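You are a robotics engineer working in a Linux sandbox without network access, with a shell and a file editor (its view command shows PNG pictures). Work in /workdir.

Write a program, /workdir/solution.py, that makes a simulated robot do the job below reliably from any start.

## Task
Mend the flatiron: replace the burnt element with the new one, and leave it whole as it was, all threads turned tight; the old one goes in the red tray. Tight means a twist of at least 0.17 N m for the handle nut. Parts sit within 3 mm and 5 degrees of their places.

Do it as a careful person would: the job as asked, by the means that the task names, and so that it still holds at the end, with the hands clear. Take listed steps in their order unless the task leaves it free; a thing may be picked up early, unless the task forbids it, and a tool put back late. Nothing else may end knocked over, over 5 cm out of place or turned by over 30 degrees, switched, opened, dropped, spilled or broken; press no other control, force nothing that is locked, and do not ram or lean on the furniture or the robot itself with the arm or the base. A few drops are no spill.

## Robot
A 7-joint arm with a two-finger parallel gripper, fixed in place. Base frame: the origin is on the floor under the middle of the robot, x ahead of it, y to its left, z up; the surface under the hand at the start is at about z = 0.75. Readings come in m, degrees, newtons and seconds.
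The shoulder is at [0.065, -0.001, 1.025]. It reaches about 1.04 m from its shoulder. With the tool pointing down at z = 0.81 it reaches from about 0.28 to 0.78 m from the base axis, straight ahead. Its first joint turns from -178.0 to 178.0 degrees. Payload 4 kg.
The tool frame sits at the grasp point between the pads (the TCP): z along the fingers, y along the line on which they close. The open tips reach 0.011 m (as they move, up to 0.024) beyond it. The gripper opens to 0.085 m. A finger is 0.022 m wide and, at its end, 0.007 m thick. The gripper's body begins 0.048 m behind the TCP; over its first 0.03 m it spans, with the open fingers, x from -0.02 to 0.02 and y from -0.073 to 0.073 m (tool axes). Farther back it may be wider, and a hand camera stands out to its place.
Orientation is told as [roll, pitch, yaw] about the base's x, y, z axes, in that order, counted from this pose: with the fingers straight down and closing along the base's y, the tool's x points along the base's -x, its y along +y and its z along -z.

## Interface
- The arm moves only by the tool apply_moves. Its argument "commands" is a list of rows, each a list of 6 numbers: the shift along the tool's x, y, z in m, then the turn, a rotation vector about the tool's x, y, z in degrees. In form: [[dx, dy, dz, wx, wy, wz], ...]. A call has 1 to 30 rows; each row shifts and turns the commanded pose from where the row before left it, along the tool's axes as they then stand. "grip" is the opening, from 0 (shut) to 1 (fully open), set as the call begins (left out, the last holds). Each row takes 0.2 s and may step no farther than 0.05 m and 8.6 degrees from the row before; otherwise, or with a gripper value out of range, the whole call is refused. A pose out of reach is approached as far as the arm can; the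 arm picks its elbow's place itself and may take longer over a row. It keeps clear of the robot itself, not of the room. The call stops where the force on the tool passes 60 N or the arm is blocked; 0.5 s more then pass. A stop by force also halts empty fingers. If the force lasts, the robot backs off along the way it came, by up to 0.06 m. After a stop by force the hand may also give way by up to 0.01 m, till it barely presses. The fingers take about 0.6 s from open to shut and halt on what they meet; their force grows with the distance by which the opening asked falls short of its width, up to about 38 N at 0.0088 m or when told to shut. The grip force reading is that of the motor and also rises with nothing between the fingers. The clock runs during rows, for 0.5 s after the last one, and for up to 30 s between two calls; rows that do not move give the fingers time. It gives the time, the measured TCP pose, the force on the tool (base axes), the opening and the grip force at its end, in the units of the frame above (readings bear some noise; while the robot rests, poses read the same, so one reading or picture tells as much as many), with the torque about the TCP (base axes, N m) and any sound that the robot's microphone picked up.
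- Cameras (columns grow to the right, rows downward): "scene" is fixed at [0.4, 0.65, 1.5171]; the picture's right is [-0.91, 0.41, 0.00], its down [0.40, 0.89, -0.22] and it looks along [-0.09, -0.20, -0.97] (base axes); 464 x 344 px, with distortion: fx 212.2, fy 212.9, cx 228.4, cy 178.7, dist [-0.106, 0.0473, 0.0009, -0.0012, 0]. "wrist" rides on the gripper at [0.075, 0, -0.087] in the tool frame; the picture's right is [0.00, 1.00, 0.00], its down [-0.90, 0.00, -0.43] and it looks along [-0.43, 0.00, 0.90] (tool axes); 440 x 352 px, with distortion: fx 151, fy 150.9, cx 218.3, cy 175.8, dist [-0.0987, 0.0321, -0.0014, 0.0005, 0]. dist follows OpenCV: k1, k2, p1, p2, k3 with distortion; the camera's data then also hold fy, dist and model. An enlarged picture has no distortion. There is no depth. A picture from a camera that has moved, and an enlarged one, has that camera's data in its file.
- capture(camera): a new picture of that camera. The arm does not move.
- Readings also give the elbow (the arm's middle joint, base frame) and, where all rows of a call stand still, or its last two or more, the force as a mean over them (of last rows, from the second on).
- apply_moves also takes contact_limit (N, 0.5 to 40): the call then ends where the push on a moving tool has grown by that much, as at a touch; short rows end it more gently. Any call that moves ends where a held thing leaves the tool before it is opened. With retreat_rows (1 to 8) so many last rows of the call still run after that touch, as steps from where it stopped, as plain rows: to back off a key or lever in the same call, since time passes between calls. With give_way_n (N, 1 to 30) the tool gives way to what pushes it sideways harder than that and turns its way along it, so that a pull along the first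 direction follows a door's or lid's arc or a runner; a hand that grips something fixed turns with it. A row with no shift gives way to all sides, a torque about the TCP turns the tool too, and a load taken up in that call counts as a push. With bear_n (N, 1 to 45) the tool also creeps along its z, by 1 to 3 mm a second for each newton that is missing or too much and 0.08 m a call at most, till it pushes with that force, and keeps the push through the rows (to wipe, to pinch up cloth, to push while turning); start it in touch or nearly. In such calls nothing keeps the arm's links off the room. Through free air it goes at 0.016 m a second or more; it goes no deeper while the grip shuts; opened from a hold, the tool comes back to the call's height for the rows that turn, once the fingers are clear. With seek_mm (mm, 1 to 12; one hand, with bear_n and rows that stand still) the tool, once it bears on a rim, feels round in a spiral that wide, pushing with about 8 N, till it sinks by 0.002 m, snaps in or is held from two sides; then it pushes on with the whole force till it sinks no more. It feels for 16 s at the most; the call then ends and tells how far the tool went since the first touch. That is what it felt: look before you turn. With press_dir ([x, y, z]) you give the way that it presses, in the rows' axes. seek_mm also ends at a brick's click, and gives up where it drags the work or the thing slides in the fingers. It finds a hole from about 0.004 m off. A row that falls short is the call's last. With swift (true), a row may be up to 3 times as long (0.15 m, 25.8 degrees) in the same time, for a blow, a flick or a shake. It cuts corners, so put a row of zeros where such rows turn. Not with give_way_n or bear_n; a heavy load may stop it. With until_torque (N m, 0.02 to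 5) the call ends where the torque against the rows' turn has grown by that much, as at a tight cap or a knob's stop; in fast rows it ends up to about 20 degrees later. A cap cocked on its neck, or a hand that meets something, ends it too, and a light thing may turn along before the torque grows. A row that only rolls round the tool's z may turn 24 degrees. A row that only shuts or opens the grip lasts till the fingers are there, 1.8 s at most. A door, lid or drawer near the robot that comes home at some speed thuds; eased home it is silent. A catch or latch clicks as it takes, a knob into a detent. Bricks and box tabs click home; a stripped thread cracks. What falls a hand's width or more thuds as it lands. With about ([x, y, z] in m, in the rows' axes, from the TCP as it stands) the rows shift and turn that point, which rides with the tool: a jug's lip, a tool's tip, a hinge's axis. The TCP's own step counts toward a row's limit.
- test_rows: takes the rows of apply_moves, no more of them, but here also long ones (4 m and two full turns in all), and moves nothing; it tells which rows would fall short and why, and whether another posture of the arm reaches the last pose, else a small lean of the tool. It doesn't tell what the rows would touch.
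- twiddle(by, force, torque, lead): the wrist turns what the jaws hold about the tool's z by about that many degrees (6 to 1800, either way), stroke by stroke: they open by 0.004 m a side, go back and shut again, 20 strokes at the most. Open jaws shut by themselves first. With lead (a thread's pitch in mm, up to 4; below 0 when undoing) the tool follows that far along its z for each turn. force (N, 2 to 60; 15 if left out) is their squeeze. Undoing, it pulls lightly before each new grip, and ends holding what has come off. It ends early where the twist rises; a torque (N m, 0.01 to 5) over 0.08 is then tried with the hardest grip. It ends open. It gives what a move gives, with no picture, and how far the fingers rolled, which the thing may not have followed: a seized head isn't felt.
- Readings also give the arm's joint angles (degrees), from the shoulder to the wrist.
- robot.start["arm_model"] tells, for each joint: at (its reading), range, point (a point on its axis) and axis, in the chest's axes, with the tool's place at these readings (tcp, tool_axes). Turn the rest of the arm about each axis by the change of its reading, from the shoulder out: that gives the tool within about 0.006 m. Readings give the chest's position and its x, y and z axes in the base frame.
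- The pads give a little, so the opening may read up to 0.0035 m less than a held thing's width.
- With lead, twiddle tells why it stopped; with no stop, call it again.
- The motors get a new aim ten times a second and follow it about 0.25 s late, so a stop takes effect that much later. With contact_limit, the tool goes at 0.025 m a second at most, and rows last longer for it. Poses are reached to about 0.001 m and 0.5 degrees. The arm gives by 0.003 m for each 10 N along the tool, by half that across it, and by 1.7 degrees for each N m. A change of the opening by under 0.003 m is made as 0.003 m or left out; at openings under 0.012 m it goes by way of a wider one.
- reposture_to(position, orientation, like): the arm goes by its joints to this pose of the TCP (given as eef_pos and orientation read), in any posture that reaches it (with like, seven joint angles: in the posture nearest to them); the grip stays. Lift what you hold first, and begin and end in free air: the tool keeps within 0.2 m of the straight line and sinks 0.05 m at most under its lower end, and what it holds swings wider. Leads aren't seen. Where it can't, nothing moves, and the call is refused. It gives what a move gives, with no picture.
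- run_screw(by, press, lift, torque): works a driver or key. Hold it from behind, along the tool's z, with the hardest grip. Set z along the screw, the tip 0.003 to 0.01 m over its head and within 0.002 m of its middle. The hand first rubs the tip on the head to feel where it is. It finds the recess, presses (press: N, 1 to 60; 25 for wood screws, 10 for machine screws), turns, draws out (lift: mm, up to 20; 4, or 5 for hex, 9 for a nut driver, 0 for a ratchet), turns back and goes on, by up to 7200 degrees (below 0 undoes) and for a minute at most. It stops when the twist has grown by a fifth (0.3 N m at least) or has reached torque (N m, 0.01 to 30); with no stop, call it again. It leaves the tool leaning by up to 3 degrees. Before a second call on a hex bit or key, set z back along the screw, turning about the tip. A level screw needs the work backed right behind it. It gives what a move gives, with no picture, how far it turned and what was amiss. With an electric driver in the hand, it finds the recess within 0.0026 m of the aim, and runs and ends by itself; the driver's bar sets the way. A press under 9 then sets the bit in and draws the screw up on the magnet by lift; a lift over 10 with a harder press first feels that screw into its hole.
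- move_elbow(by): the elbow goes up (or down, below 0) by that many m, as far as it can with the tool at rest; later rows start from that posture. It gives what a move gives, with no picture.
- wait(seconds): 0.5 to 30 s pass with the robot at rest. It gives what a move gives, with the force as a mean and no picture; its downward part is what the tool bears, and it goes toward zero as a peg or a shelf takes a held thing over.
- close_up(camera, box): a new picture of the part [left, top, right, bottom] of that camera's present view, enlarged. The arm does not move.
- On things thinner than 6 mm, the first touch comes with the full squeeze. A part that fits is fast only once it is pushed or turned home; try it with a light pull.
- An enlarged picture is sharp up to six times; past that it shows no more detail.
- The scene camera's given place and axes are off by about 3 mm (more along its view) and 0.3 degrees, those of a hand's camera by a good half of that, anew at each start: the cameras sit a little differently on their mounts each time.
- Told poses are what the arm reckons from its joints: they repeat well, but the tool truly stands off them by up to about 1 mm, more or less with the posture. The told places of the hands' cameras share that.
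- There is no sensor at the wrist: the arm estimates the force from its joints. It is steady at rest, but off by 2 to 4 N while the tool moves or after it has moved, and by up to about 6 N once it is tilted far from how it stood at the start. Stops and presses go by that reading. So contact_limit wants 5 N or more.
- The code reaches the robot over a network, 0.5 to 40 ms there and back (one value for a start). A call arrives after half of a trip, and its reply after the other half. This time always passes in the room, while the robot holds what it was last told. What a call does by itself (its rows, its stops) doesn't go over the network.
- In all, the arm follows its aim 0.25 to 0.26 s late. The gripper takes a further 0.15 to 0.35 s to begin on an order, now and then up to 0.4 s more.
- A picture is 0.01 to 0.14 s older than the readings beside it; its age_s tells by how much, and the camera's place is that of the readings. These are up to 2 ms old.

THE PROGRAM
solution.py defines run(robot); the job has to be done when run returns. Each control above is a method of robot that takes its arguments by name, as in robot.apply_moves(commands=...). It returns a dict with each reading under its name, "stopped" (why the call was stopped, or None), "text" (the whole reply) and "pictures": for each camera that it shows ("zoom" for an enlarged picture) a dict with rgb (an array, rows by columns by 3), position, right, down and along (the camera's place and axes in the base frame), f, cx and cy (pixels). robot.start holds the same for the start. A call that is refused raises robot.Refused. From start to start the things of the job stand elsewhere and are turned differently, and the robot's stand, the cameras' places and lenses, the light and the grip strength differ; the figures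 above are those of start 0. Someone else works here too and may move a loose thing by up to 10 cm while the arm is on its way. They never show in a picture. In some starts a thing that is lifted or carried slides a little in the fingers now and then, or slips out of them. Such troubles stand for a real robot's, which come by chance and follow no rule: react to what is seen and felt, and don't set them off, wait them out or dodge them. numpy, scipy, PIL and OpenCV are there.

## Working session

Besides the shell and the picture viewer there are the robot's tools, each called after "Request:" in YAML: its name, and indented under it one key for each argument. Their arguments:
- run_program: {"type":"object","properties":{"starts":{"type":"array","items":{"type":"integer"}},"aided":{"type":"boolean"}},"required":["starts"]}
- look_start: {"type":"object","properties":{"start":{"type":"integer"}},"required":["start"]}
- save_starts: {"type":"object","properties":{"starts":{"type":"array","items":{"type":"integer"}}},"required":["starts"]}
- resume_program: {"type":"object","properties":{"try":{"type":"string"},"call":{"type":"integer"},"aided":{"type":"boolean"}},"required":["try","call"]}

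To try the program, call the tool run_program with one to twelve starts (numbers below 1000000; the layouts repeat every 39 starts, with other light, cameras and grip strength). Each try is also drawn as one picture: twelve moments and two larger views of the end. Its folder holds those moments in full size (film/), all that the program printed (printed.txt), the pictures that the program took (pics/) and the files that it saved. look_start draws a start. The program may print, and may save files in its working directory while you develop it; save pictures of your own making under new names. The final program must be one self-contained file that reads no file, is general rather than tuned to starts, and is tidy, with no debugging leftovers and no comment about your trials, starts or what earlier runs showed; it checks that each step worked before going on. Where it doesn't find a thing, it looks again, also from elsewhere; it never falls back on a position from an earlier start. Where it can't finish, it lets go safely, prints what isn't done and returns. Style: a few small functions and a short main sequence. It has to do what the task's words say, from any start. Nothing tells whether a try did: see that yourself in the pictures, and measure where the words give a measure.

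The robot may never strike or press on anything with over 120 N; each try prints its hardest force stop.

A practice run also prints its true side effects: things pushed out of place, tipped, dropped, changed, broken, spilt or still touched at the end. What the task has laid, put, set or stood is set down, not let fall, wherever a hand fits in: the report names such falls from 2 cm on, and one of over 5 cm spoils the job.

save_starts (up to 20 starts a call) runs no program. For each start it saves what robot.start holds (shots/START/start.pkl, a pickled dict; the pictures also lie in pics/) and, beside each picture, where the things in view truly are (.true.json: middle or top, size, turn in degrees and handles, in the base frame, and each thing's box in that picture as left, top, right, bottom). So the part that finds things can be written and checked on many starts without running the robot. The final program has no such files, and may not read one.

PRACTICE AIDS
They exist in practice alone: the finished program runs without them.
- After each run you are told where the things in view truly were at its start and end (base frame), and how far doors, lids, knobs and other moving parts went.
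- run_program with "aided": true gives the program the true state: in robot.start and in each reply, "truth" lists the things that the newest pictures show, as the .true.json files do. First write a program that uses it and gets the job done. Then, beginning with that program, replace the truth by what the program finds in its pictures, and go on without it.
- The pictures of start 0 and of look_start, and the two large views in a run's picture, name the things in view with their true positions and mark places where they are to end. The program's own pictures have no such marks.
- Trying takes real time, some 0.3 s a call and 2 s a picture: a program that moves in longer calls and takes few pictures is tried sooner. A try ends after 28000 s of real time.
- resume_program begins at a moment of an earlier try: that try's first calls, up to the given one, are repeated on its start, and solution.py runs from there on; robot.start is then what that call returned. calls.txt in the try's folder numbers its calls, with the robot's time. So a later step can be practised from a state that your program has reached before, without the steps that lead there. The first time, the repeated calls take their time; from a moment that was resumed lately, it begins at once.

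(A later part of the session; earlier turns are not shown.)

```bash
cd /workdir && wc -l src/*.py exp/*.py && cat src/00_head.py src/10_geom.py src/40_arm.py
```

```text
   13 src/00_head.py
  136 src/10_geom.py
   65 src/20_parts.py
  114 src/30_vision.py
   71 src/35_search.py
   62 src/37_table.py
  157 src/40_arm.py
  126 src/50_bench.py
  223 src/60_steps.py
   14 src/90_main.py
   63 exp/debug.py
   21 exp/e1.py
   35 exp/e2.py
   11 exp/e3.py
   46 exp/e4.py
 1157 total
"""Mends the flatiron: takes it apart, swaps the element and builds it up again."""
from itertools import accumulate

import cv2
import numpy as np
from numpy.linalg import inv, norm
from scipy import fft, ndimage
from scipy.spatial import ConvexHull
from scipy.spatial.transform import Rotation

TABLE = 0.75


# ---------------------------------------------------------------- geometry

def pose(x=0.0, y=0.0, z=0.0, yaw=0.0):
    """A 4 x 4 pose that is turned by yaw degrees about z."""
    c, s = np.cos(np.radians(yaw)), np.sin(np.radians(yaw))
    return np.array([[c, -s, 0, x], [s, c, 0, y], [0, 0, 1, z], [0, 0, 0, 1.0]])


def nudge(six):
    """The pose of a shift (m) and a rotation vector (degrees)."""
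    frame = np.eye(4)
    frame[:3, :3] = Rotation.from_rotvec(np.radians(six[3:])).as_matrix()
    frame[:3, 3] = six[:3]
    return frame


def six_of(frame):
    return np.r_[frame[:3, 3], Rotation.from_matrix(frame[:3, :3]).as_rotvec(degrees=True)]


def carried(frame, points):
    return points @ frame[:3, :3].T + frame[:3, 3]


def yaw_of(frame):
    return np.degrees(np.arctan2(frame[1, 0], frame[0, 0]))


def tilt_of(frame):
    return np.degrees(np.arccos(min(1.0, frame[2, 2])))


def wrap(degrees):
    return (degrees + 180) % 360 - 180


def gap(a, b):
    """The level distance between two poses."""
    return norm(a[:2, 3] - b[:2, 3])


def apart(a, b):
    """How far two poses differ, with a degree counted as 2 mm."""
    return norm(six_of(inv(a) @ b) * [1, 1, 1, 0.002, 0.002, 0.002])


def ring(x, y, z):
    return np.column_stack(np.broadcast_arrays(x, y, z)).astype(float)


def boat(back, nose, half, z, widest=-0.026):
    """The outline that soleplate, element, pressure plate and hood share."""
    aft, fore = np.linspace(1, 0, 3, endpoint=False), np.linspace(0, 1, 10)
    x = np.r_[widest + (back - widest) * aft, widest + (nose - widest) * fore]
    y = half * np.r_[1 - 0.126 * aft ** 1.6, np.maximum(1 - fore ** 2, 0.025)]
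    return ring(np.r_[x, x[::-1]], np.r_[-y, y[::-1]], z)


def disc(x, radius, z, stretch=0.0):
    angle = np.radians(np.arange(7.5, 360, 15))
    return ring(x + radius * np.cos(angle) + stretch * np.sign(np.cos(angle)), radius * np.sin(angle), z)


def oblong(x0, x1, y0, y1, z):
    return ring([x0, x1, x1, x0], [y0, y0, y1, y1], z)


def along(a, b, spacing=0.002):
    """Points on the segments from a to b, about evenly spaced, with their directions."""
    length = norm(b - a, axis=1)
    ends = np.cumsum(length)
    count = max(12, int(ends[-1] / spacing))
    s = (np.arange(count) + 0.5) * ends[-1] / count
    k = np.searchsorted(ends, s)
    way = (b - a)[k] / length[k, None]
    return np.hstack([b[k] - way * (ends[k] - s)[:, None], way])


class Solid:
    """A convex body, given by its rims from the bottom up; the lowest shows only with foot."""

    def __init__(self, *rims, foot=False):
        self.rims, self.foot = rims, foot
        self.planes = np.unique(ConvexHull(np.vstack(rims)).equations.round(5), axis=0)

    def hides(self, points, eye):
        depth = points @ self.planes[:, :3].T + self.planes[:, 3] + 0.0003
        rate = (eye - points) @ self.planes[:, :3].T + 1e-12
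        t = -depth / rate
        return np.where(rate < 0, t, 0).max(1).clip(0) < np.where(rate > 0, t, 1).min(1).clip(None, 1)

    def flanks(self, eye):
        """The upright edges along which the body turns away from the eye."""
        edges = []
        for low, high in zip(self.rims, self.rims[1:]):
            facing = (np.cross(np.roll(low, -1, 0) - low, high - low) * (eye - low)).sum(1) > 0
            turn = facing != np.roll(facing, 1)
            if turn.any() and high[0, 2] - low[0, 2] > 0.005:
                edges.append(along(low[turn], high[turn]))
        return edges


def block(x0, x1, y0, y1, z0, z1):
    return Solid(oblong(x0, x1, y0, y1, z0), oblong(x0, x1, y0, y1, z1))


def peg(x, radius, z0, z1):
    return Solid(disc(x, radius, z0), disc(x, radius, z1), foot=True)


class Shape:
    """Solids and flat marks: what a thing shows of edges, and what it hides."""

    def __init__(self, solids, marks=()):
        self.solids, self.marks = list(solids), list(marks)
        loops = [rim for solid in self.solids for rim in solid.rims[not solid.foot:]] + self.marks
        self.edges = np.vstack([along(loop, np.roll(loop, -1, 0)) for loop in loops])
        self.corners = np.vstack([rim for solid in self.solids for rim in solid.rims])
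        hull = self.corners[ConvexHull(self.corners[:, :2]).vertices] * [1, 1, 0]
        self.outline = along(hull, np.roll(hull, -1, 0), 0.012)[:, :3]

    def hides(self, points, eye):
        return np.any([solid.hides(points, eye) for solid in self.solids], axis=0)

    def seen_from(self, eye):
        edges = np.vstack([self.edges] + [e for solid in self.solids for e in solid.flanks(eye)])
        return edges[~self.hides(edges[:, :3], eye)]


def joined(placed):
    """One shape made of (shape, pose) pairs."""
    solids = [Solid(*(carried(at, rim) for rim in solid.rims), foot=solid.foot)
              for shape, at in placed for solid in shape.solids]
    return Shape(solids, [carried(at, mark) for shape, at in placed for mark in shape.marks])


# ---------------------------------------------------------------- the arm
# The hand's pose is told upright: z points up the fingers and x away from the camera.

UPRIGHT = np.diag([-1.0, 1.0, -1.0, 1.0])
SHOULDER = np.array([0.06, 0.0, 1.025])
WRIST = 0.3095
REACH = 0.722
FULL_OPENING = 0.085


def bearing(at):
    return np.degrees(np.arctan2(*(at[:2, 3] - SHOULDER[:2])[::-1]))


def radius(at):
    return norm(at[:2, 3] - SHOULDER[:2])


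def twist(at):
    """How far the wrist is turned from the middle of its range."""
    return wrap(180 - bearing(at) + yaw_of(at))


def facing(at, turned=0.0):
    """The upright pose at a place that has the wrist turned so far."""
    return pose(*at[:3, 3], bearing(at) - 180 + turned)


def polar(degrees, out, z):
    return pose(*SHOULDER[:2], 0, degrees) @ pose(out, 0, z, 180)


def raised(at, by):
    return pose(z=by) @ at


def at_height(at, z):
    return raised(at, z - at[2, 3])


def leaned(at):
    """The pose, leaning as much as it takes to have the wrist within reach."""
    axis = np.cross(at[:3, 3] - SHOULDER, at[:3, 2])
    axis = at[:3, :3].T @ axis / norm(axis)
    for degrees in np.arange(0, 30, 0.25):
        leaning = at @ nudge(np.r_[0, 0, 0, axis * degrees])
        if norm(leaning[:3, 3] + WRIST * leaning[:3, 2] - SHOULDER) <= REACH:
            break
    return leaning


def between(a, b, step=0.04, pivot=np.eye(4), via=None):
    """Poses from a to b that keep the wrist within its range.

    The pivot goes straight; with via it goes by that place and does its turning there.
    """
    first, last = (np.r_[(at @ pivot)[:3, 3], twist(at) + wrap(twist(at @ pivot) - twist(at)),
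                         six_of(pose(yaw=-yaw_of(at)) @ at)[3:]] for at in (a, b))
    stations = [first, last] if via is None else [first, np.r_[via, first[2:]], np.r_[via, last[2:]], last]
    poses = []
    for start, end in zip(stations, stations[1:]):
        turn = abs(end[3] - start[3] + wrap(bearing(pose(*end[:3])) - bearing(pose(*start[:3]))))
        count = int(np.ceil(max(norm(end[:3] - start[:3]) / step, np.hypot(turn, norm(end[4:] - start[4:])) / 7.8, 1)))
        poses += [facing(pose(*s[:3]), s[3]) @ nudge(np.r_[0, 0, 0, s[4:]]) @ inv(pivot)
                  for s in np.linspace(start, end, count + 1)[1:]]
    return poses


class Arm:
    """The robot, with an estimate of the pose it was last told: the joints stick a little short of that."""

    def __init__(self, robot):
        self.robot, self.reading = robot, robot.start
        self.aim = self.hand
        self.lens = robot.start["pictures"]["wrist"]
        self.to_camera = inv(self.hand) @ View(self.lens).camera
        self.mount = np.eye(4)

    @property
    def hand(self):
        at = pose(*self.reading["eef_pos"])
        at[:3, :3] = Rotation.from_euler("xyz", self.reading["orientation"], degrees=True).as_matrix()
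        return at

    @property
    def opening(self):
        return self.reading["opening"]

    def take_note(self, reading, path):
        """Keeps the reply to a move along a path; tells whether the hand got to its end."""
        self.reading, self.aim, hand = reading, path[-1], self.hand
        if reading["stopped"]:
            line = [a @ nudge(six_of(inv(a) @ b) * k / 20) for a, b in zip(path, path[1:]) for k in range(21)]
            self.aim = hand if "measured" in reading["stopped"] else min(line, key=lambda at: apart(at, hand))
        arrived = apart(self.aim, hand) < 0.012
        self.aim = self.aim @ nudge(six_of(inv(self.aim) @ hand) * (0.15 if arrived else 1))
        return arrived and not reading["stopped"]

    def rows(self, steps, **options):
        """Runs steps given as poses in the hand's frame; tells whether all of them ran."""
        rows = []
        for step in steps:
            six = six_of(step).round(8)
            count = int(np.ceil(max(norm(six[:3]) / 0.049, norm(six[3:]) / (8.5 if six[:5].any() else 23.9), 1)))
            rows += [inv(nudge(six * k / count)) @ nudge(six * (k + 1) / count) for k in range(count)]
        for first in range(0, len(rows), 30):
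            batch = rows[first:first + 30]
            commands = [six_of(UPRIGHT @ row @ UPRIGHT).round(7).tolist() for row in batch]
            path = list(accumulate(batch, np.matmul, initial=self.aim))
            if not self.take_note(self.robot.apply_moves(commands=commands, **options), path):
                return False
        return True

    def follow(self, poses, **options):
        poses = [self.aim] + [leaned(at) for at in poses]
        return self.rows([inv(a) @ b for a, b in zip(poses, poses[1:])], **options)

    def go(self, goal, step=0.04, **options):
        return self.follow(between(self.aim, goal, step), **options)

    def swing(self, goal):
        """Goes through free air to a pose and has the elbow up there."""
        angles = Rotation.from_matrix(goal[:3, :3]).as_euler("xyz", degrees=True)
        try:
            reading = self.robot.reposture_to(position=goal[:3, 3].tolist(), orientation=angles.tolist(),
                                              like=[float(bearing(goal)), 30, 0, 70, 0, 80, float(twist(goal))])
        except self.robot.Refused:
            return self.go(goal)
        return self.take_note(reading, [self.aim, goal])

    def fingers(self, opening):
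        self.rows([pose()], grip=min(1.0, opening / FULL_OPENING))

    def roll(self, degrees, **options):
        return self.rows([pose(yaw=degrees / 2)] * 2, **options)

    def twist_felt(self):
        """The mean torque about the upright at rest."""
        self.reading = self.robot.wait(seconds=0.8)
        return self.reading["wrist_torque"][2]

    def look(self, points):
        """A picture from the hand, enlarged to the points."""
        uv = View(self.lens).project(points, self.hand @ self.to_camera)
        size = np.array(self.lens["rgb"].shape[1::-1])
        half = size / 2 * np.clip(((np.ptp(uv, axis=0) + 16) / size).max(), 0.25, 1)
        middle = np.clip((uv.min(0) + uv.max(0)) / 2, half, size - half)
        return self.picture(np.r_[middle - half, middle + half])

    def picture(self, box):
        reply = self.robot.close_up(camera="wrist", box=[int(round(edge)) for edge in box])
        view = View(reply["pictures"]["zoom"], self.mount)
        view.hand = view.camera @ inv(self.to_camera @ self.mount)
        view.block(hand_shape(self.opening), view.hand)
        return view
```

```bash
cd /workdir && cat src/50_bench.py src/60_steps.py src/90_main.py
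```

```text
# ---------------------------------------------------------------- knowing where things are

OVER_IRON = TABLE + 0.118
LOOK_HEIGHT = TABLE + 0.16
SURVEY_HEIGHT = TABLE + 0.4
SEEN = 0.55


class Mishap(Exception):
    """A step went otherwise than it was meant to."""


class Bench:
    """Which parts are on the iron, where the other things lie, and what the hand holds."""

    def __init__(self, robot):
        self.arm = Arm(robot)
        self.stack = [burnt, plate, hood, handle] + nuts
        self.places, self.table = {}, None
        self.held, self.hold = None, None

    def shape_of(self, thing):
        if thing is not iron:
            return thing.shape
        return joined([(SOLE, pose())] + [(part.shape, part.seat) for part in self.stack])

    def place_of(self, thing):
        return self.places[iron] @ thing.seat if thing in self.stack else self.places[thing]

    def outlines(self, things):
        return [carried(self.places[thing], thing.shape.outline) for thing in things]

    def with_load(self, view):
        if self.held:
            view.block(self.shape_of(self.held), view.hand @ self.hold)
        return view

    def carry_height(self):
        if self.held is None:
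            return LOOK_HEIGHT
        return (TABLE + 0.008 if self.held is iron else OVER_IRON) + self.held.grip[2, 3]

    def route(self, goal):
        """A level way to a pose that keeps hand and load off whatever else stands on the table."""
        start = at_height(self.arm.aim, max(self.arm.aim[2, 3], goal[2, 3]))
        end = at_height(goal, start[2, 3])
        load = carried(self.hold, self.held.shape.outline) if self.held else np.zeros((0, 3))
        pivot = pose(*load.mean(0)[:2]) if self.held else pose()
        ways = [between(start, end, pivot=pivot)]
        if self.table and start[2, 3] < SURVEY_HEIGHT - 0.05 and self.table.crowding(ways[0], load) > 0.03:
            spots = self.table.grid.points(0)[::12, ::12, :2][self.table.top[::12, ::12]]
            detour = norm(spots - start[:2, 3], axis=1) + norm(spots - end[:2, 3], axis=1) - gap(start, end)
            near = (detour < 0.25) & (abs(norm(spots - SHOULDER[:2], axis=1) - 0.51) < 0.12)
            ways += [between(start, end, pivot=pivot, via=spot) for spot in spots[near]]
            ways.sort(key=lambda way: self.table.crowding(way, load) + 0.005 * len(way))
        return between(self.arm.aim, start) + ways[0] + between(end, goal), self.table and self.table.crowding(ways[0], load)

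    def travel(self, goal, **options):
        """Goes to above a pose, at a height that clears the iron."""
        if not self.arm.follow(self.route(at_height(goal, self.carry_height()))[0], **options):
            raise Mishap("the arm was held up on its way")

    def overview(self, degrees, out):
        goal = polar(degrees, out, SURVEY_HEIGHT) @ nudge(np.r_[0, 0, 0, 0, 10, 0])
        self.arm.go(at_height(self.arm.aim, SURVEY_HEIGHT))
        self.arm.go(goal) if self.held else self.arm.swing(goal)
        rows, columns = self.arm.lens["rgb"].shape[:2]
        return self.with_load(self.arm.picture([columns * 0.16, 0, columns * 0.84, rows * 0.68]))

    def search(self, thing, views, grid):
        """The best fit of a thing in the views that isn't where another one lies; None if there is none."""
        shape = self.shape_of(thing)
        fits = [fit(views, shape, at, reach=0.008)[:2] for at in likely_poses(views, shape, grid, 6)]
        others = [at for other, at in self.places.items() if other not in (thing, tray)]
        fits = [(at, score) for at, score in fits if score > SEEN and all(gap(at, other) > 0.03 for other in others)]
        return max(fits, key=lambda found: found[1])[0] if fits else None

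    def survey(self, wanted, near):
        """Looks the table over from above, ever farther to both sides, till all wanted things are found."""
        out, views = np.clip(radius(near) - 0.1, 0.36, 0.55), []
        for offsets in ((-32, 0, 32), (-16, 16), (-64, 64)):
            bearings = sorted(bearing(near) + np.array(offsets), reverse=bool(bearing(self.arm.aim) > bearing(near)))
            views += [self.overview(degrees, out) for degrees in bearings]
            found = {thing: self.search(thing, views, Grid(near, 0.64)) for thing in wanted}
            missing = [thing.name for thing, at in found.items() if at is None]
            if not missing:
                self.places.update({thing: pose(*at[:2, 3], TABLE, yaw_of(at)) for thing, at in found.items()})
                return views
        raise Mishap("can't find the " + " or the ".join(missing))

    def glance(self, thing, freedom=FLAT):
        """Looks for a thing from where the hand is; tells whether it lies about where it was."""
        shape, at = self.shape_of(thing), self.places[thing]
        view = self.with_load(self.arm.look(carried(at, shape.corners)))
        seen, score, _ = fit([view], shape, at, freedom)
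        if score < SEEN:
            return None
        if thing is iron and not set(nuts) <= set(self.stack):
            for part in self.stack:
                view.block(part.shape, seen @ part.seat)
            seen = fit([view], PINS, seen, SNUG, reach=0.0015)[0]
        self.places[thing] = pose(*seen[:2, 3], at[2, 3], yaw_of(at if thing in nuts else seen))
        return view

    def locate(self, thing, stand):
        """Finds a thing exactly, from the hand pose that stand gives for its place."""
        for _ in range(3):
            self.travel(stand(self.places[thing]))
            view = self.glance(thing)
            if view:
                return view
            self.survey([thing], self.places[thing])
        raise Mishap(f"can't make out the {thing.name}")

    def check_hold(self):
        """Sees how the thing sits in the fingers."""
        thing = self.held
        if abs(self.arm.opening - thing.width) > 0.004:
            raise Mishap(f"the {thing.name} isn't in the fingers")
        view = self.arm.look(carried(self.arm.hand @ self.hold, thing.shape.corners))
        seen, score, _ = fit([view], self.shape_of(thing), view.hand @ self.hold, PINCHED)
        if score < SEEN:
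            raise Mishap(f"can't make out the {thing.name} in the fingers")
        self.hold = inv(view.hand) @ seen


# ---------------------------------------------------------------- steps

STROKE = 200
PITCH = 0.001
TIGHT = 0.17


def overhead(thing, turned=0):
    """For a thing's place, the hand pose that has the camera over it."""
    return lambda at: at @ thing.middle @ pose(yaw=turned) @ pose(0.04)


def get_bearings(bench):
    """Finds the things, maps the table and calibrates the hand's camera on the iron."""
    arm = bench.arm
    first = [View(picture) for picture in arm.robot.start["pictures"].values()]
    near = bench.search(iron, first[:1], Grid(polar(bearing(arm.hand), 0.4, TABLE), 0.8))
    views = bench.survey([iron, fresh, tray], polar(bearing(arm.hand), 0.6, TABLE) if near is None else near)
    bench.table = Table(views, bench.places[iron], [(bench.shape_of(thing), at) for thing, at in bench.places.items()])
    for _ in range(3):
        views = [bench.locate(iron, overhead(iron, turned)) for turned in (-75, 0, 75)]
        _, score, mount = fit(views, bench.shape_of(iron), bench.places[iron], mount_freedom=MOUNTED)
        if score > SEEN + 0.1:
            arm.mount = mount
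            return
    raise Mishap("the pictures of the iron don't agree")


def lower(arm, goal, clear=0.012):
    """Feels its way down to a pose; tells how far over it the hand was stopped."""
    arm.go(raised(goal, clear))
    arm.go(raised(goal, -0.005), step=0.002, contact_limit=6)
    return arm.hand[2, 3] - goal[2, 3]


def unscrew(bench, nut):
    """Turns a nut back, stroke by stroke, till a light pull takes it off its stud."""
    arm, at = bench.arm, bench.arm.aim
    for stroke in range(24):
        arm.fingers(0)
        if abs(arm.opening - nut.width) > 0.003:
            raise Mishap(f"the fingers missed the {nut.name}")
        arm.roll(STROKE)
        at = raised(at, PITCH * STROKE / 360)
        if stroke >= 7:
            if arm.go(raised(facing(at, STROKE / 2), 0.012), step=0.002, contact_limit=6):
                return
            arm.go(facing(at, STROKE / 2))
        arm.fingers(nut.width + 0.012)
        arm.roll(-STROKE)
        at = nut_in_jaws(arm, nut, at)
    raise Mishap(f"the {nut.name} doesn't come off")


def nut_in_jaws(arm, nut, at):
    """Centres the open jaws on the nut between them."""
    expected = at @ inv(nut.grip)
    view = arm.look(carried(expected, nut.shape.corners))
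    seen, score, _ = fit([view], nut.shape, expected, ON_STUD, reach=0.003)
    if score < 0.4:
        raise Mishap(f"the {nut.name} isn't between the jaws")
    at = pose(*seen[:3, 3], yaw_of(arm.aim)) @ nut.grip
    if norm(at[:3, 3] - arm.aim[:3, 3]) > 0.0005:
        arm.go(at)
    return at


def screw_on(bench, nut):
    """Turns a held nut down its stud till it takes more than the twist that counts as tight."""
    arm, at = bench.arm, bench.arm.aim
    for stroke in range(24):
        turned = twist(arm.aim)
        arm.roll(-STROKE / 2 - turned, until_torque=0.5)
        loaded = arm.twist_felt()
        arm.fingers(nut.width + 0.012)
        bench.held = None
        felt = loaded - arm.twist_felt()
        at = raised(at, -PITCH * (turned - twist(arm.aim)) / 360)
        if felt > TIGHT + 0.03 and at[2, 3] < (bench.places[iron] @ nut.seat @ nut.grip)[2, 3] + 0.0012:
            return
        arm.roll(STROKE / 2 - twist(arm.aim))
        at = nut_in_jaws(arm, nut, at)
        arm.fingers(0)
    raise Mishap(f"the {nut.name} doesn't get tight")


def pick_up(bench, thing):
    arm, mounted = bench.arm, thing in bench.stack
    bench.locate(iron if mounted else thing, overhead(iron if mounted else thing, yaw_of(thing.grip)))
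    goal = bench.place_of(thing) @ thing.grip
    if mounted and thing in nuts:
        goal = facing(goal, -STROKE / 2)
    bench.travel(goal, grip=(thing.width + 0.016) / FULL_OPENING)
    arm.go(raised(goal, 0.025))
    if not arm.go(goal, step=0.005, contact_limit=8):
        raise Mishap(f"the fingers met something by the {thing.name}")
    if mounted and thing in nuts:
        unscrew(bench, thing)
    else:
        arm.fingers(0)
    if abs(arm.opening - thing.width) > 0.004:
        raise Mishap(f"the fingers missed the {thing.name}")
    bench.held, bench.hold = thing, inv(thing.grip)
    if mounted:
        bench.stack.remove(thing)
        free = max(arm.aim[2, 3], TABLE + STUD_TOP + 0.005 + thing.grip[2, 3])
        if not arm.go(at_height(arm.aim, free), step=0.005, contact_limit=12):
            raise Mishap(f"the {thing.name} didn't come off the studs")
    else:
        del bench.places[thing]
    if not arm.go(at_height(arm.aim, bench.carry_height()), step=0.02):
        raise Mishap(f"the {thing.name} didn't come up")
    bench.check_hold()


def let_go(bench):
    arm, thing = bench.arm, bench.held
    at = arm.hand @ bench.hold
    arm.fingers(thing.width + 0.014)
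    bench.held = None
    arm.go(at_height(arm.aim, LOOK_HEIGHT), step=0.03)
    return at


def set_down(bench, place):
    """Sets the held thing down level at a place, lets go and sees that it lies there."""
    thing = bench.held
    bench.travel(place @ inv(bench.hold))
    bench.check_hold()
    goal = place @ inv(bench.hold)
    bench.travel(goal)
    over = lower(bench.arm, goal, min(0.012, bench.carry_height() - goal[2, 3]))
    if abs(over) > 0.004 and not bench.arm.reading["stopped"]:
        raise Mishap(f"the {thing.name} didn't come to rest where it should")
    let_go(bench)
    bench.places[thing] = place
    bench.locate(thing, overhead(thing, yaw_of(thing.grip)))


def parking_places(bench, things):
    """A place on the bare top for each of the things, the larger ones choosing first."""
    taken, tall, places = bench.outlines(bench.places), bench.outlines([iron]), {}
    home = bench.places[iron][:3, 3]
    for thing in sorted(things, key=lambda thing: -len(thing.shape.outline)):
        outline = np.vstack([thing.shape.outline, carried(thing.grip, KNUCKLES)])
        places[thing] = bench.table.best_place(thing, outline, taken, tall, lambda spots, _: norm(spots - home, axis=1) / 3)
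        if places[thing] is None:
            raise Mishap(f"no room to lay the {thing.name} down")
        taken.append(carried(places[thing], outline))
    return places


def park(bench):
    thing = bench.held
    set_down(bench, parking_places(bench, [thing] + [part for part in bench.stack if part is not burnt])[thing])


def aside(bench, goal):
    """The hand pose beside a goal from which the load doesn't hide what lies there."""
    stands = [goal @ pose(0, side * 0.13) for side in (-1, 1)]
    load = carried(bench.hold, bench.held.shape.outline)
    return min(stands, key=lambda at: 10 * bench.table.crowding([at], load) + gap(at, bench.arm.aim)
               + 10 * max(0, radius(at) - 0.68) + abs(twist(at) - twist(goal)) / 300)


def lay_in_tray(bench):
    def place(at):
        return min((at @ pose(yaw=turn) @ pose(-0.012, 0, 0.004) for turn in tray.turns),
                   key=lambda inside: radius(inside @ burnt.grip))
    bench.locate(tray, lambda at: aside(bench, place(at) @ burnt.grip))
    set_down(bench, place(bench.places[tray]))


def put_on(bench):
    """Lowers the held part over the studs onto its seat."""
    arm, thing = bench.arm, bench.held

    def goal(at):
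        seat = at @ thing.seat
        if thing in nuts:
            seat = raised(facing(seat, STROKE / 2), 0.0065)
        return seat @ inv(bench.hold)
    bench.locate(iron, lambda at: goal(at) @ pose(0.03) if thing in nuts else aside(bench, goal(at)))
    bench.travel(goal(bench.places[iron]))
    bench.check_hold()
    seat = goal(bench.places[iron])
    arm.go(at_height(seat, TABLE + STUD_TOP + 0.006 - bench.hold[2, 3]))
    for limit in (6, 9):
        if arm.go(raised(seat, 0.004), step=0.003, contact_limit=limit):
            break
    else:
        raise Mishap(f"the {thing.name} doesn't go over the studs")
    over = lower(arm, seat, 0.004)
    if abs(over) > 0.003:
        raise Mishap(f"the {thing.name} doesn't sit on its seat")
    if thing in nuts:
        screw_on(bench, thing)
        arm.go(at_height(arm.aim, LOOK_HEIGHT))
    else:
        let_go(bench)
    bench.stack.append(thing)
    bench.locate(iron, overhead(iron, 0 if thing in nuts else yaw_of(thing.grip)))


def transfer(bench, thing, put):
    pick_up(bench, thing)
    put(bench)


def place_within_reach(bench):
    """Where the iron has to stand for the hand to work upright all over it; None if it stands so already."""
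    at = bench.places[iron]
    farthest = max(radius(at @ part.seat @ part.grip) for part in bench.stack)
    if farthest < 0.695:
        return None
    taken = bench.outlines(thing for thing in bench.places if thing is not iron)

    def cost(spots, yaw):
        rear = norm((spots + (pose(yaw=yaw) @ burnt.grip)[:3, 3] - SHOULDER)[:, :2], axis=1)
        return 2 * norm(spots - at[:3, 3], axis=1) + abs(wrap(yaw - yaw_of(at))) / 100 + 100 * (rear - 0.685).clip(0)
    return bench.table.best_place(iron, SOLE.outline, taken, [], cost, yaw_of(at) + np.arange(-20, 21, 5))


def run(robot):
    bench = Bench(robot)
    get_bearings(bench)
    home, nearer = bench.places[iron], place_within_reach(bench)
    if nearer is not None:
        transfer(bench, iron, lambda bench: set_down(bench, nearer))
    for part in (*nuts, handle, hood, plate):
        transfer(bench, part, park)
    transfer(bench, burnt, lay_in_tray)
    for part in (fresh, plate, hood, handle, *nuts):
        transfer(bench, part, put_on)
    if nearer is not None:
        transfer(bench, iron, lambda bench: set_down(bench, home))
    bench.arm.go(at_height(bench.arm.aim, TABLE + 0.3))
```

```bash
cd /workdir && ls runs/019_start59; cat runs/019_start59/calls.txt | cut -c1-400; cat runs/019_start59/printed.txt | tail -30; cat runs/019_start59/moves.txt | cut -c1-600
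```

```text
calls.txt
film
film.png
pics
printed.txt
solution.py
1 3.3 s apply_moves
2 12.0 s reposture_to
3 12.0 s close_up
4 12.7 s apply_moves
5 14.9 s reposture_to
6 15.0 s close_up
7 15.7 s apply_moves
8 17.8 s reposture_to
9 17.8 s close_up
10 25.5 s apply_moves
Traceback (most recent call last):
  File "solution.py", line 971, in run
    get_bearings(bench)
    ~~~~~~~~~~~~^^^^^^^
  File "solution.py", line 765, in get_bearings
    views = [bench.locate(iron, overhead(iron, turned)) for turned in (-75, 0, 75)]
             ~~~~~~~~~~~~^^^^^^^^^^^^^^^^^^^^^^^^^^^^^^
  File "solution.py", line 726, in locate
    self.travel(stand(self.places[thing]))
    ~~~~~~~~~~~^^^^^^^^^^^^^^^^^^^^^^^^^^^
  File "solution.py", line 679, in travel
    raise Mishap("the arm was held up on its way")
<run_path>.Mishap: the arm was held up on its waycat: runs/019_start59/moves.txt: No such file or directory
```

```bash
cd /workdir && cat src/20_parts.py src/30_vision.py src/35_search.py src/37_table.py
```

```text
# ---------------------------------------------------------------- the things
# A part's frame lies on its underside midway between the studs, x toward the nose.

STUDS = (-0.046, 0.046)
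STUD_TOP = 0.0976


def holes(z):
    return [disc(x, 0.0036, z) for x in STUDS]


def sheet(back, nose, half, thick, foot=False):
    return Solid(boat(back, nose, half, 0), boat(back, nose, half, thick), foot=foot)


PINS = Shape([Solid(disc(x, 0.0029, 0.01), disc(x, 0.0029, 0.0953), disc(x, 0.0018, STUD_TOP)) for x in STUDS])
SOLE = Shape([sheet(-0.088, 0.1118, 0.0515, 0.01)] + PINS.solids)
ELEMENT = Shape([sheet(-0.0778, 0.0902, 0.0411, 0.004), block(-0.0766, -0.0612, -0.0126, 0.0126, 0.004, 0.02)],
                holes(0.004))
PLATE = Shape([sheet(-0.0577, 0.082, 0.038, 0.006, foot=True), block(-0.036, 0.036, -0.007, 0.007, 0.006, 0.022)],
              holes(0.006))
HOOD = Shape([Solid(boat(-0.088, 0.1086, 0.0506, 0), boat(-0.0844, 0.1018, 0.0455, 0.0284)),
              peg(0, 0.0197, 0.0284, 0.0405)], holes(0.0284))
HANDLE = Shape([Solid(disc(0, 0.0121, 0.0323, 0.0483), disc(0, 0.0121, 0.0468, 0.0483), disc(0, 0.0087, 0.05, 0.0478),
                      foot=True)] + [peg(x, 0.0113, 0, 0.0323) for x in STUDS], holes(0.05))
NUT = Shape([Solid(disc(0, 0.0124, 0.005), disc(0, 0.012, 0.014), foot=True)], [disc(0, 0.0037, 0.014)])
TRAY = Shape([block(-0.1095, 0.1095, -0.0645, 0.0645, 0, 0.028)])


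class Thing:
    """A thing of the job: its seat on the iron, the hand's pose on it, its width there and its like turns."""

    def __init__(self, name, shape, seat=None, grip=None, width=None, turns=(0,)):
        self.name, self.shape, self.seat, self.grip, self.width, self.turns = name, shape, seat, grip, width, turns
        self.middle = pose((shape.outline[:, 0].min() + shape.outline[:, 0].max()) / 2)


iron = Thing("iron", SOLE, None, pose(z=0.0975), 0.024)
tray = Thing("red tray", TRAY, turns=(0, 180))
burnt, fresh = (Thing(name, ELEMENT, pose(z=0.01), pose(-0.073, 0, 0.031, 180), 0.0255)
                for name in ("burnt element", "new element"))
plate = Thing("pressure plate", PLATE, pose(z=0.014), pose(z=0.033), 0.014)
hood = Thing("hood", HOOD, pose(z=0.0105), pose(z=0.054), 0.04)
handle = Thing("handle", HANDLE, pose(z=0.039), pose(z=0.0585), 0.024, (0, 180))
nuts = [Thing(name, NUT, pose(x, 0, 0.089), pose(z=0.03), 0.0245, range(0, 360, 15))
        for name, x in zip(("rear nut", "front nut"), STUDS)]


def finger_tips(opening):
    """How far the fingers reach below the grasp point."""
    return np.sqrt(0.0567 ** 2 - (opening / 2 - 0.0055) ** 2) - 0.032


def hand_shape(opening):
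    """Palm, pads, fingers and knuckles."""
    half, tip = opening / 2, finger_tips(opening)
    solids = [block(-0.021, 0.021, -0.075, 0.075, 0.056, 0.08), block(-0.038, 0.038, -0.075, 0.075, 0.075, 0.085)]
    for side in (-1, 1):
        solids += [block(-0.012, 0.012, side * (half - 0.0005), side * (half + 0.008), -0.0005 - tip, 0.038 - tip),
                   block(-0.009, 0.009, side * (half + 0.002), side * (half + 0.016), 0.008 - tip, 0.04 - tip),
                   Solid(oblong(-0.0205, 0.0205, side * (half + 0.0005), side * (half + 0.022), 0.037 - tip),
                         oblong(-0.0205, 0.0205, side * 0.0055, side * 0.075, 0.065))]
    return Shape(solids)


# ---------------------------------------------------------------- seeing

def sample(image, uv):
    uv = np.clip(uv, -9, 9999).astype(np.float32)
    return cv2.remap(image, uv[..., 0], uv[..., 1], cv2.INTER_LINEAR, borderMode=cv2.BORDER_REPLICATE)


def slopes(image):
    return [cv2.Scharr(image, cv2.CV_32F, dx, 1 - dx, scale=1 / 32) for dx in (1, 0)]


class View:
    """A picture with its camera."""

    def __init__(self, picture, mount=np.eye(4)):
        told = np.eye(4)
        told[:3] = np.column_stack([picture[key] for key in ("right", "down", "along", "position")])
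        self.camera = told @ mount
        self.focal = np.array([picture["f"], picture.get("fy", picture["f"])])
        self.centre = np.array([picture["cx"], picture["cy"]])
        self.dist = picture.get("dist", np.zeros(5))
        self.rgb = picture["rgb"].astype(np.float32)
        self.tone = cv2.GaussianBlur(16 * np.sqrt(self.rgb + 6), (0, 0), 0.7)
        self.slopes = slopes(self.tone)
        self.grain = max(0.5, float(np.median(norm(self.slopes[0], axis=2))))
        self.open, self.blockers = np.pad(np.ones(np.subtract(self.rgb.shape[:2], 4), np.float32), 2), []

    def block(self, shape, at):
        """Notes something that stands in the way."""
        self.blockers.append((shape, at))
        for solid in shape.solids:
            corners = self.project(carried(at, np.vstack(solid.rims))).clip(-4000, 4000)
            cv2.fillConvexPoly(self.open, cv2.convexHull(np.int32(corners)), 0)

    def project(self, points, camera=None):
        local = carried(inv(self.camera if camera is None else camera), points)
        depth = np.maximum(local[..., 2], 1e-3)
        x, y = local[..., 0] / depth, local[..., 1] / depth
        k1, k2, p1, p2, k3 = self.dist
        r2 = x * x + y * y
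        gain = 1 + r2 * (k1 + r2 * (k2 + r2 * k3))
        bent = [x * gain + 2 * p1 * x * y + p2 * (r2 + 2 * x * x), y * gain + p1 * (r2 + 2 * y * y) + 2 * p2 * x * y]
        return np.stack(bent, -1) * self.focal + self.centre

    def shows(self, points):
        uv = self.project(points)
        clear = np.all((uv > 2) & (uv < np.array(self.rgb.shape[1::-1]) - 3), axis=-1)
        for shape, at in self.blockers:
            back = inv(at)
            clear[clear] = ~shape.hides(carried(back, points[clear]), carried(back, self.camera[:3, 3]))
        return clear

    def edges_of(self, shape, at):
        edges = shape.seen_from(carried(inv(at), self.camera[:3, 3]))
        return edges[self.shows(carried(at, edges[:, :3]))]

    def match(self, edges, at, camera, reach):
        """For each model edge: its normal, how far off a like edge lies in the picture (px), and its weight."""
        uv = self.project(carried(at, edges[:, :3]), camera)
        way = self.project(carried(at, edges[:, :3] + 1e-4 * edges[:, 3:]), camera) - uv
        normal = way[:, ::-1] * [1, -1] / (norm(way, axis=1, keepdims=True) + 1e-12)
        steps = np.arange(-np.ceil(reach) - 1, np.ceil(reach) + 1.5)
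        gx, gy = (sample(g, uv[:, None] + normal[:, None] * steps[:, None]) for g in self.slopes)
        nx, ny = normal.T[:, :, None, None].astype(np.float32)
        across, aside = norm(gx * nx + gy * ny, axis=2), norm(gy * nx - gx * ny, axis=2)
        before, here, after = across[:, :-2], across[:, 1:-1], across[:, 2:]
        peak = (here >= before) & (here > after) & (here > 2.5 * aside[:, 1:-1]) & (here > 2.5 * self.grain)
        offset = steps[1:-1] + 0.5 * (after - before) / np.maximum(2 * here - before - after, 1e-6)
        weight = peak * here / (here + 6 * self.grain)
        best = np.arange(len(uv)), np.argmax(weight * np.exp(-1.5 * (offset / reach) ** 2), axis=1)
        return normal, np.where(peak[best], offset[best], 0), weight[best]


FLAT = np.array([0.01, 0.01, 0.0007, 0.15, 0.15, 10])
SNUG = np.array([0.001, 0.001, 0.0002, 0.01, 0.01, 1])
PINCHED = np.array([0.005, 0.001, 0.005, 1, 8, 2])
ON_STUD = np.array([0.002, 0.002, 0.0003, 0.1, 0.1, 0.01])
MOUNTED = np.array([0.0015, 0.0015, 0.0015, 0.2, 0.2, 0.2])
FIXED = np.full(6, 1e-7)
UNITS = np.array([1e-4, 1e-4, 1e-4, 0.05, 0.05, 0.05])


def fit(views, shape, start, freedom=FLAT, reach=0.005, mount_freedom=FIXED):
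    """Draws a shape onto the edges in the views.

    Returns its pose, the share of its edges that the views bear out, and the
    correction of the camera's mount, as far as that is left free.
    """
    state, prior = np.zeros(12), np.r_[freedom, mount_freedom] ** -2.0
    steps = np.diag(np.r_[UNITS, UNITS])[:12 if mount_freedom is not FIXED else 6]
    for turn, shrink in enumerate((1, 1, 0.7, 0.5, 0.35, 0.25, 0.15, 0, 0)):
        at, mount = start @ nudge(state[:6]), nudge(state[6:])
        if turn in (0, 5):
            shown = [(view, view.edges_of(shape, at)) for view in views]
            shown = [(view, edges) for view, edges in shown if len(edges) > 8]
            if not shown:
                return start, 0.0, np.eye(4)
        trials = [(start @ nudge(s[:6]), nudge(s[6:])) for s in state + steps]
        normal_matrix, pull, agree = np.diag(prior), -prior * state, []
        for view, edges in shown:
            pixels = max(1.5, shrink * reach * view.focal[0] / norm(view.camera[:3, 3] - at[:3, 3]))
            normal, offset, weight = view.match(edges, at, view.camera @ mount, pixels)
            uv = view.project(carried(at, edges[:, :3]), view.camera @ mount)
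            moved = np.array([view.project(carried(a, edges[:, :3]), view.camera @ m) - uv for a, m in trials])
            rates = np.zeros((12, len(edges)))
            rates[:len(steps)] = (moved * normal).sum(2) / steps.sum(1)[:, None]
            agree.append((weight > 0) & (abs(offset) < 1.2))
            weight = weight / (1 + (2 * offset / pixels) ** 2) / 4
            normal_matrix += (rates * weight) @ rates.T
            pull += (rates * weight) @ offset
        state += np.linalg.solve(normal_matrix, pull)
    return start @ nudge(state[:6]), float(np.concatenate(agree).mean()), nudge(state[6:])


CELL = 0.004


class Grid:
    """A square of level cells about a place."""

    def __init__(self, at, span):
        self.shape = (int(2 * span / CELL),) * 2
        self.corner = at[:2, 3] - span

    def points(self, z):
        i, j = np.indices(self.shape)
        return np.dstack([self.corner[0] + i * CELL, self.corner[1] + j * CELL, np.full(self.shape, z)])

    def cells(self, points):
        cells = np.clip(((points[..., :2] - self.corner) / CELL).round().astype(int), 0, self.shape[0] - 1)
        return cells[..., 0], cells[..., 1]

    def cover(self, outlines, margin=0.0):
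        """The cells within margin of any of the convex outlines."""
        inside = np.zeros(self.shape, np.uint8)
        for outline in outlines:
            cv2.fillConvexPoly(inside, cv2.convexHull(np.int32(self.cells(outline)[::-1]).T), 1)
        return clearance(inside == 0) <= margin

    def laid_out(self, view, z):
        """A picture as it falls on the cells at a height, and how much it counts at each."""
        points, eye = self.points(z), view.camera[:3, 3]
        blur = 0.3 * CELL * view.focal[0] / (eye[2] - z)
        uv = view.project(points)
        steep = (eye[2] - z) / norm(points - eye, axis=2)
        return sample(cv2.GaussianBlur(view.tone, (0, 0), blur), uv), steep ** 6 * (sample(view.open, uv) > 0.99)


def clearance(mask):
    """How far each cell lies inside the mask."""
    return CELL * cv2.distanceTransform(mask.astype(np.uint8), cv2.DIST_L2, cv2.DIST_MASK_PRECISE)


def edge_field(views, grid, z):
    """The edges at a height, as complex numbers at twice the angle of their normals."""
    field, count = 0, 1e-6
    for view in views:
        image, weight = grid.laid_out(view, z)
        gy, gx = slopes(image)
        edge = ((gx + 1j * gy) ** 2).sum(2)
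        field, count = field + weight * edge / (abs(edge) + 40), count + weight
    return ndimage.gaussian_filter(field / count, 0.7).astype(np.complex64)


def likely_poses(views, shape, grid, count):
    """Where on the table the edges in the views look most like the shape."""
    edges = shape.seen_from(np.array([0, 0, 9.0]))
    edges = edges[abs(edges[:, 5]) < 0.1]
    layers = [edges[edges[:, 2].round(2) == level] for level in np.unique(edges[:, 2].round(2))]
    fields = [fft.fft2(edge_field(views, grid, TABLE + layer[:, 2].mean())) for layer in layers]
    yaws, likeness = np.arange(0, 360, 6), []
    for yaw in yaws:
        total = 0
        for layer, field in zip(layers, fields):
            stamp = np.zeros(grid.shape, np.complex64)
            cells = (carried(pose(yaw=yaw), layer[:, :3])[:, :2] / CELL).round().astype(int)
            np.add.at(stamp, tuple(cells.T), -(layer[:, 3] + 1j * layer[:, 4]) ** 2 * np.exp(2j * np.radians(yaw)))
            total = total + field * fft.fft2(stamp).conj()
        likeness.append(fft.ifft2(total).real)
    likeness = np.array(likeness)
    peaks = np.argwhere(likeness == ndimage.maximum_filter(likeness, (9, 9, 9), mode="wrap"))
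    peaks = peaks[np.argsort(-likeness[tuple(peaks.T)])[:count]]
    return [pose(*grid.corner + CELL * peak[1:], TABLE, yaws[peak[0]]) for peak in peaks]


HAND_DISCS = np.array([[0, 0, 0.06], [-0.075, 0, 0.035]])
KNUCKLES = along(oblong(-0.015, 0.015, -0.04, 0.04, 0), oblong(-0.015, 0.015, -0.04, 0.04, 0)[[1, 2, 3, 0]], 0.015)[:, :3]


class Table:
    """A map of the table top, and of the room beside whatever else stands on it."""

    def __init__(self, views, middle, placed):
        self.grid = grid = Grid(middle, 0.64)
        rough, tint, count = 0, 0, 1e-6
        for view in views:
            for shape, at in placed:
                view.block(shape, at)
            image, weight = grid.laid_out(view, TABLE)
            weight = weight * (clearance(weight > 0) > 2 * CELL)
            rough = rough + weight * norm(np.dstack(slopes(image - cv2.GaussianBlur(image, (0, 0), 2))), axis=2)
            tint, count = tint + weight * np.log(image[..., 0] / image[..., 2]), count + weight
        outlines = [carried(at, shape.outline) for shape, at in placed]
        smooth = (ndimage.gaussian_filter(rough / count, 0.6) < 2.2) & (count > 0.01)
        tint = ndimage.median_filter(tint / count, 5)
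        tint -= np.median(tint[smooth & grid.cover(outlines, 0.05)])
        patches, number = ndimage.label(clearance(smooth & (abs(tint) < 0.024)) > 2 * CELL)
        alike = abs(ndimage.median(tint, patches, np.arange(number + 1))) < 0.013
        alike &= np.bincount(patches.ravel()) * CELL ** 2 > 0.003
        bare = clearance(~alike[patches] | (patches == 0)) <= 2 * CELL
        points = grid.points(TABLE)[..., :2]
        sides = ConvexHull(points[bare | grid.cover(outlines)])
        beyond = points @ sides.equations[:, :2].T + sides.equations[:, 2] > 0
        lengths = norm(np.diff(sides.points[sides.simplices], axis=1), axis=(1, 2))
        front = np.argmax(lengths * (sides.equations[:, 2] > 0))
        self.top = (bare | grid.cover(outlines, 0.03)) & ~beyond.any(2)
        self.open = clearance(clearance(~self.top & ~beyond[..., front]) <= 3 * CELL) > 3 * CELL
        self.room = clearance(self.open) - clearance(~self.open)

    def crowding(self, hands, load):
        """How far the hand and the outline of its load come too near to other things, summed over the poses."""
        points = np.vstack([HAND_DISCS * [1, 1, 0], load])
        needed = np.r_[HAND_DISCS[:, 2], np.zeros(len(load))] + 0.02
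        room = self.room[self.grid.cells(np.array([carried(hand, points) for hand in hands]))]
        return (needed - room).max(1).clip(0).sum()

    def best_place(self, thing, outline, taken, tall, cost, yaws=range(0, 360, 10)):
        """The cheapest pose for a thing on the bare top, with room for the hand; None if there is none."""
        space = clearance(self.top & ~self.grid.cover(taken))
        room = np.minimum(self.room, clearance(~self.grid.cover(tall)))
        spots = self.grid.points(TABLE)[::2, ::2][space[::2, ::2] > 0.015]
        best, lowest = None, np.inf
        for yaw in yaws:
            hand = pose(yaw=yaw) @ thing.grip
            beside = space[self.grid.cells(spots[:, None] + carried(pose(yaw=yaw), outline))].min(1)
            above = room[self.grid.cells(spots[:, None] + carried(hand, HAND_DISCS * [1, 1, 0]))] - HAND_DISCS[:, 2]
            out = spots + hand[:3, 3] - SHOULDER
            reach = norm(out[:, :2], axis=1)
            turned = wrap(180 - np.degrees(np.arctan2(out[:, 1], out[:, 0])) + yaw_of(hand))
            price = (cost(spots, yaw) + 300 * (0.035 - beside).clip(0) ** 2 + 300 * (0.04 - above.min(1)).clip(0) ** 2
                     + 0.0005 * abs(turned) + 10 * (reach - 0.66).clip(0))
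            price[(beside < CELL) | (reach > 0.72) | (reach < 0.33) | (abs(turned) > 160)] = np.inf
            if price.min() < lowest:
                best, lowest = pose(*spots[price.argmin()], yaw), price.min()
        return best
```

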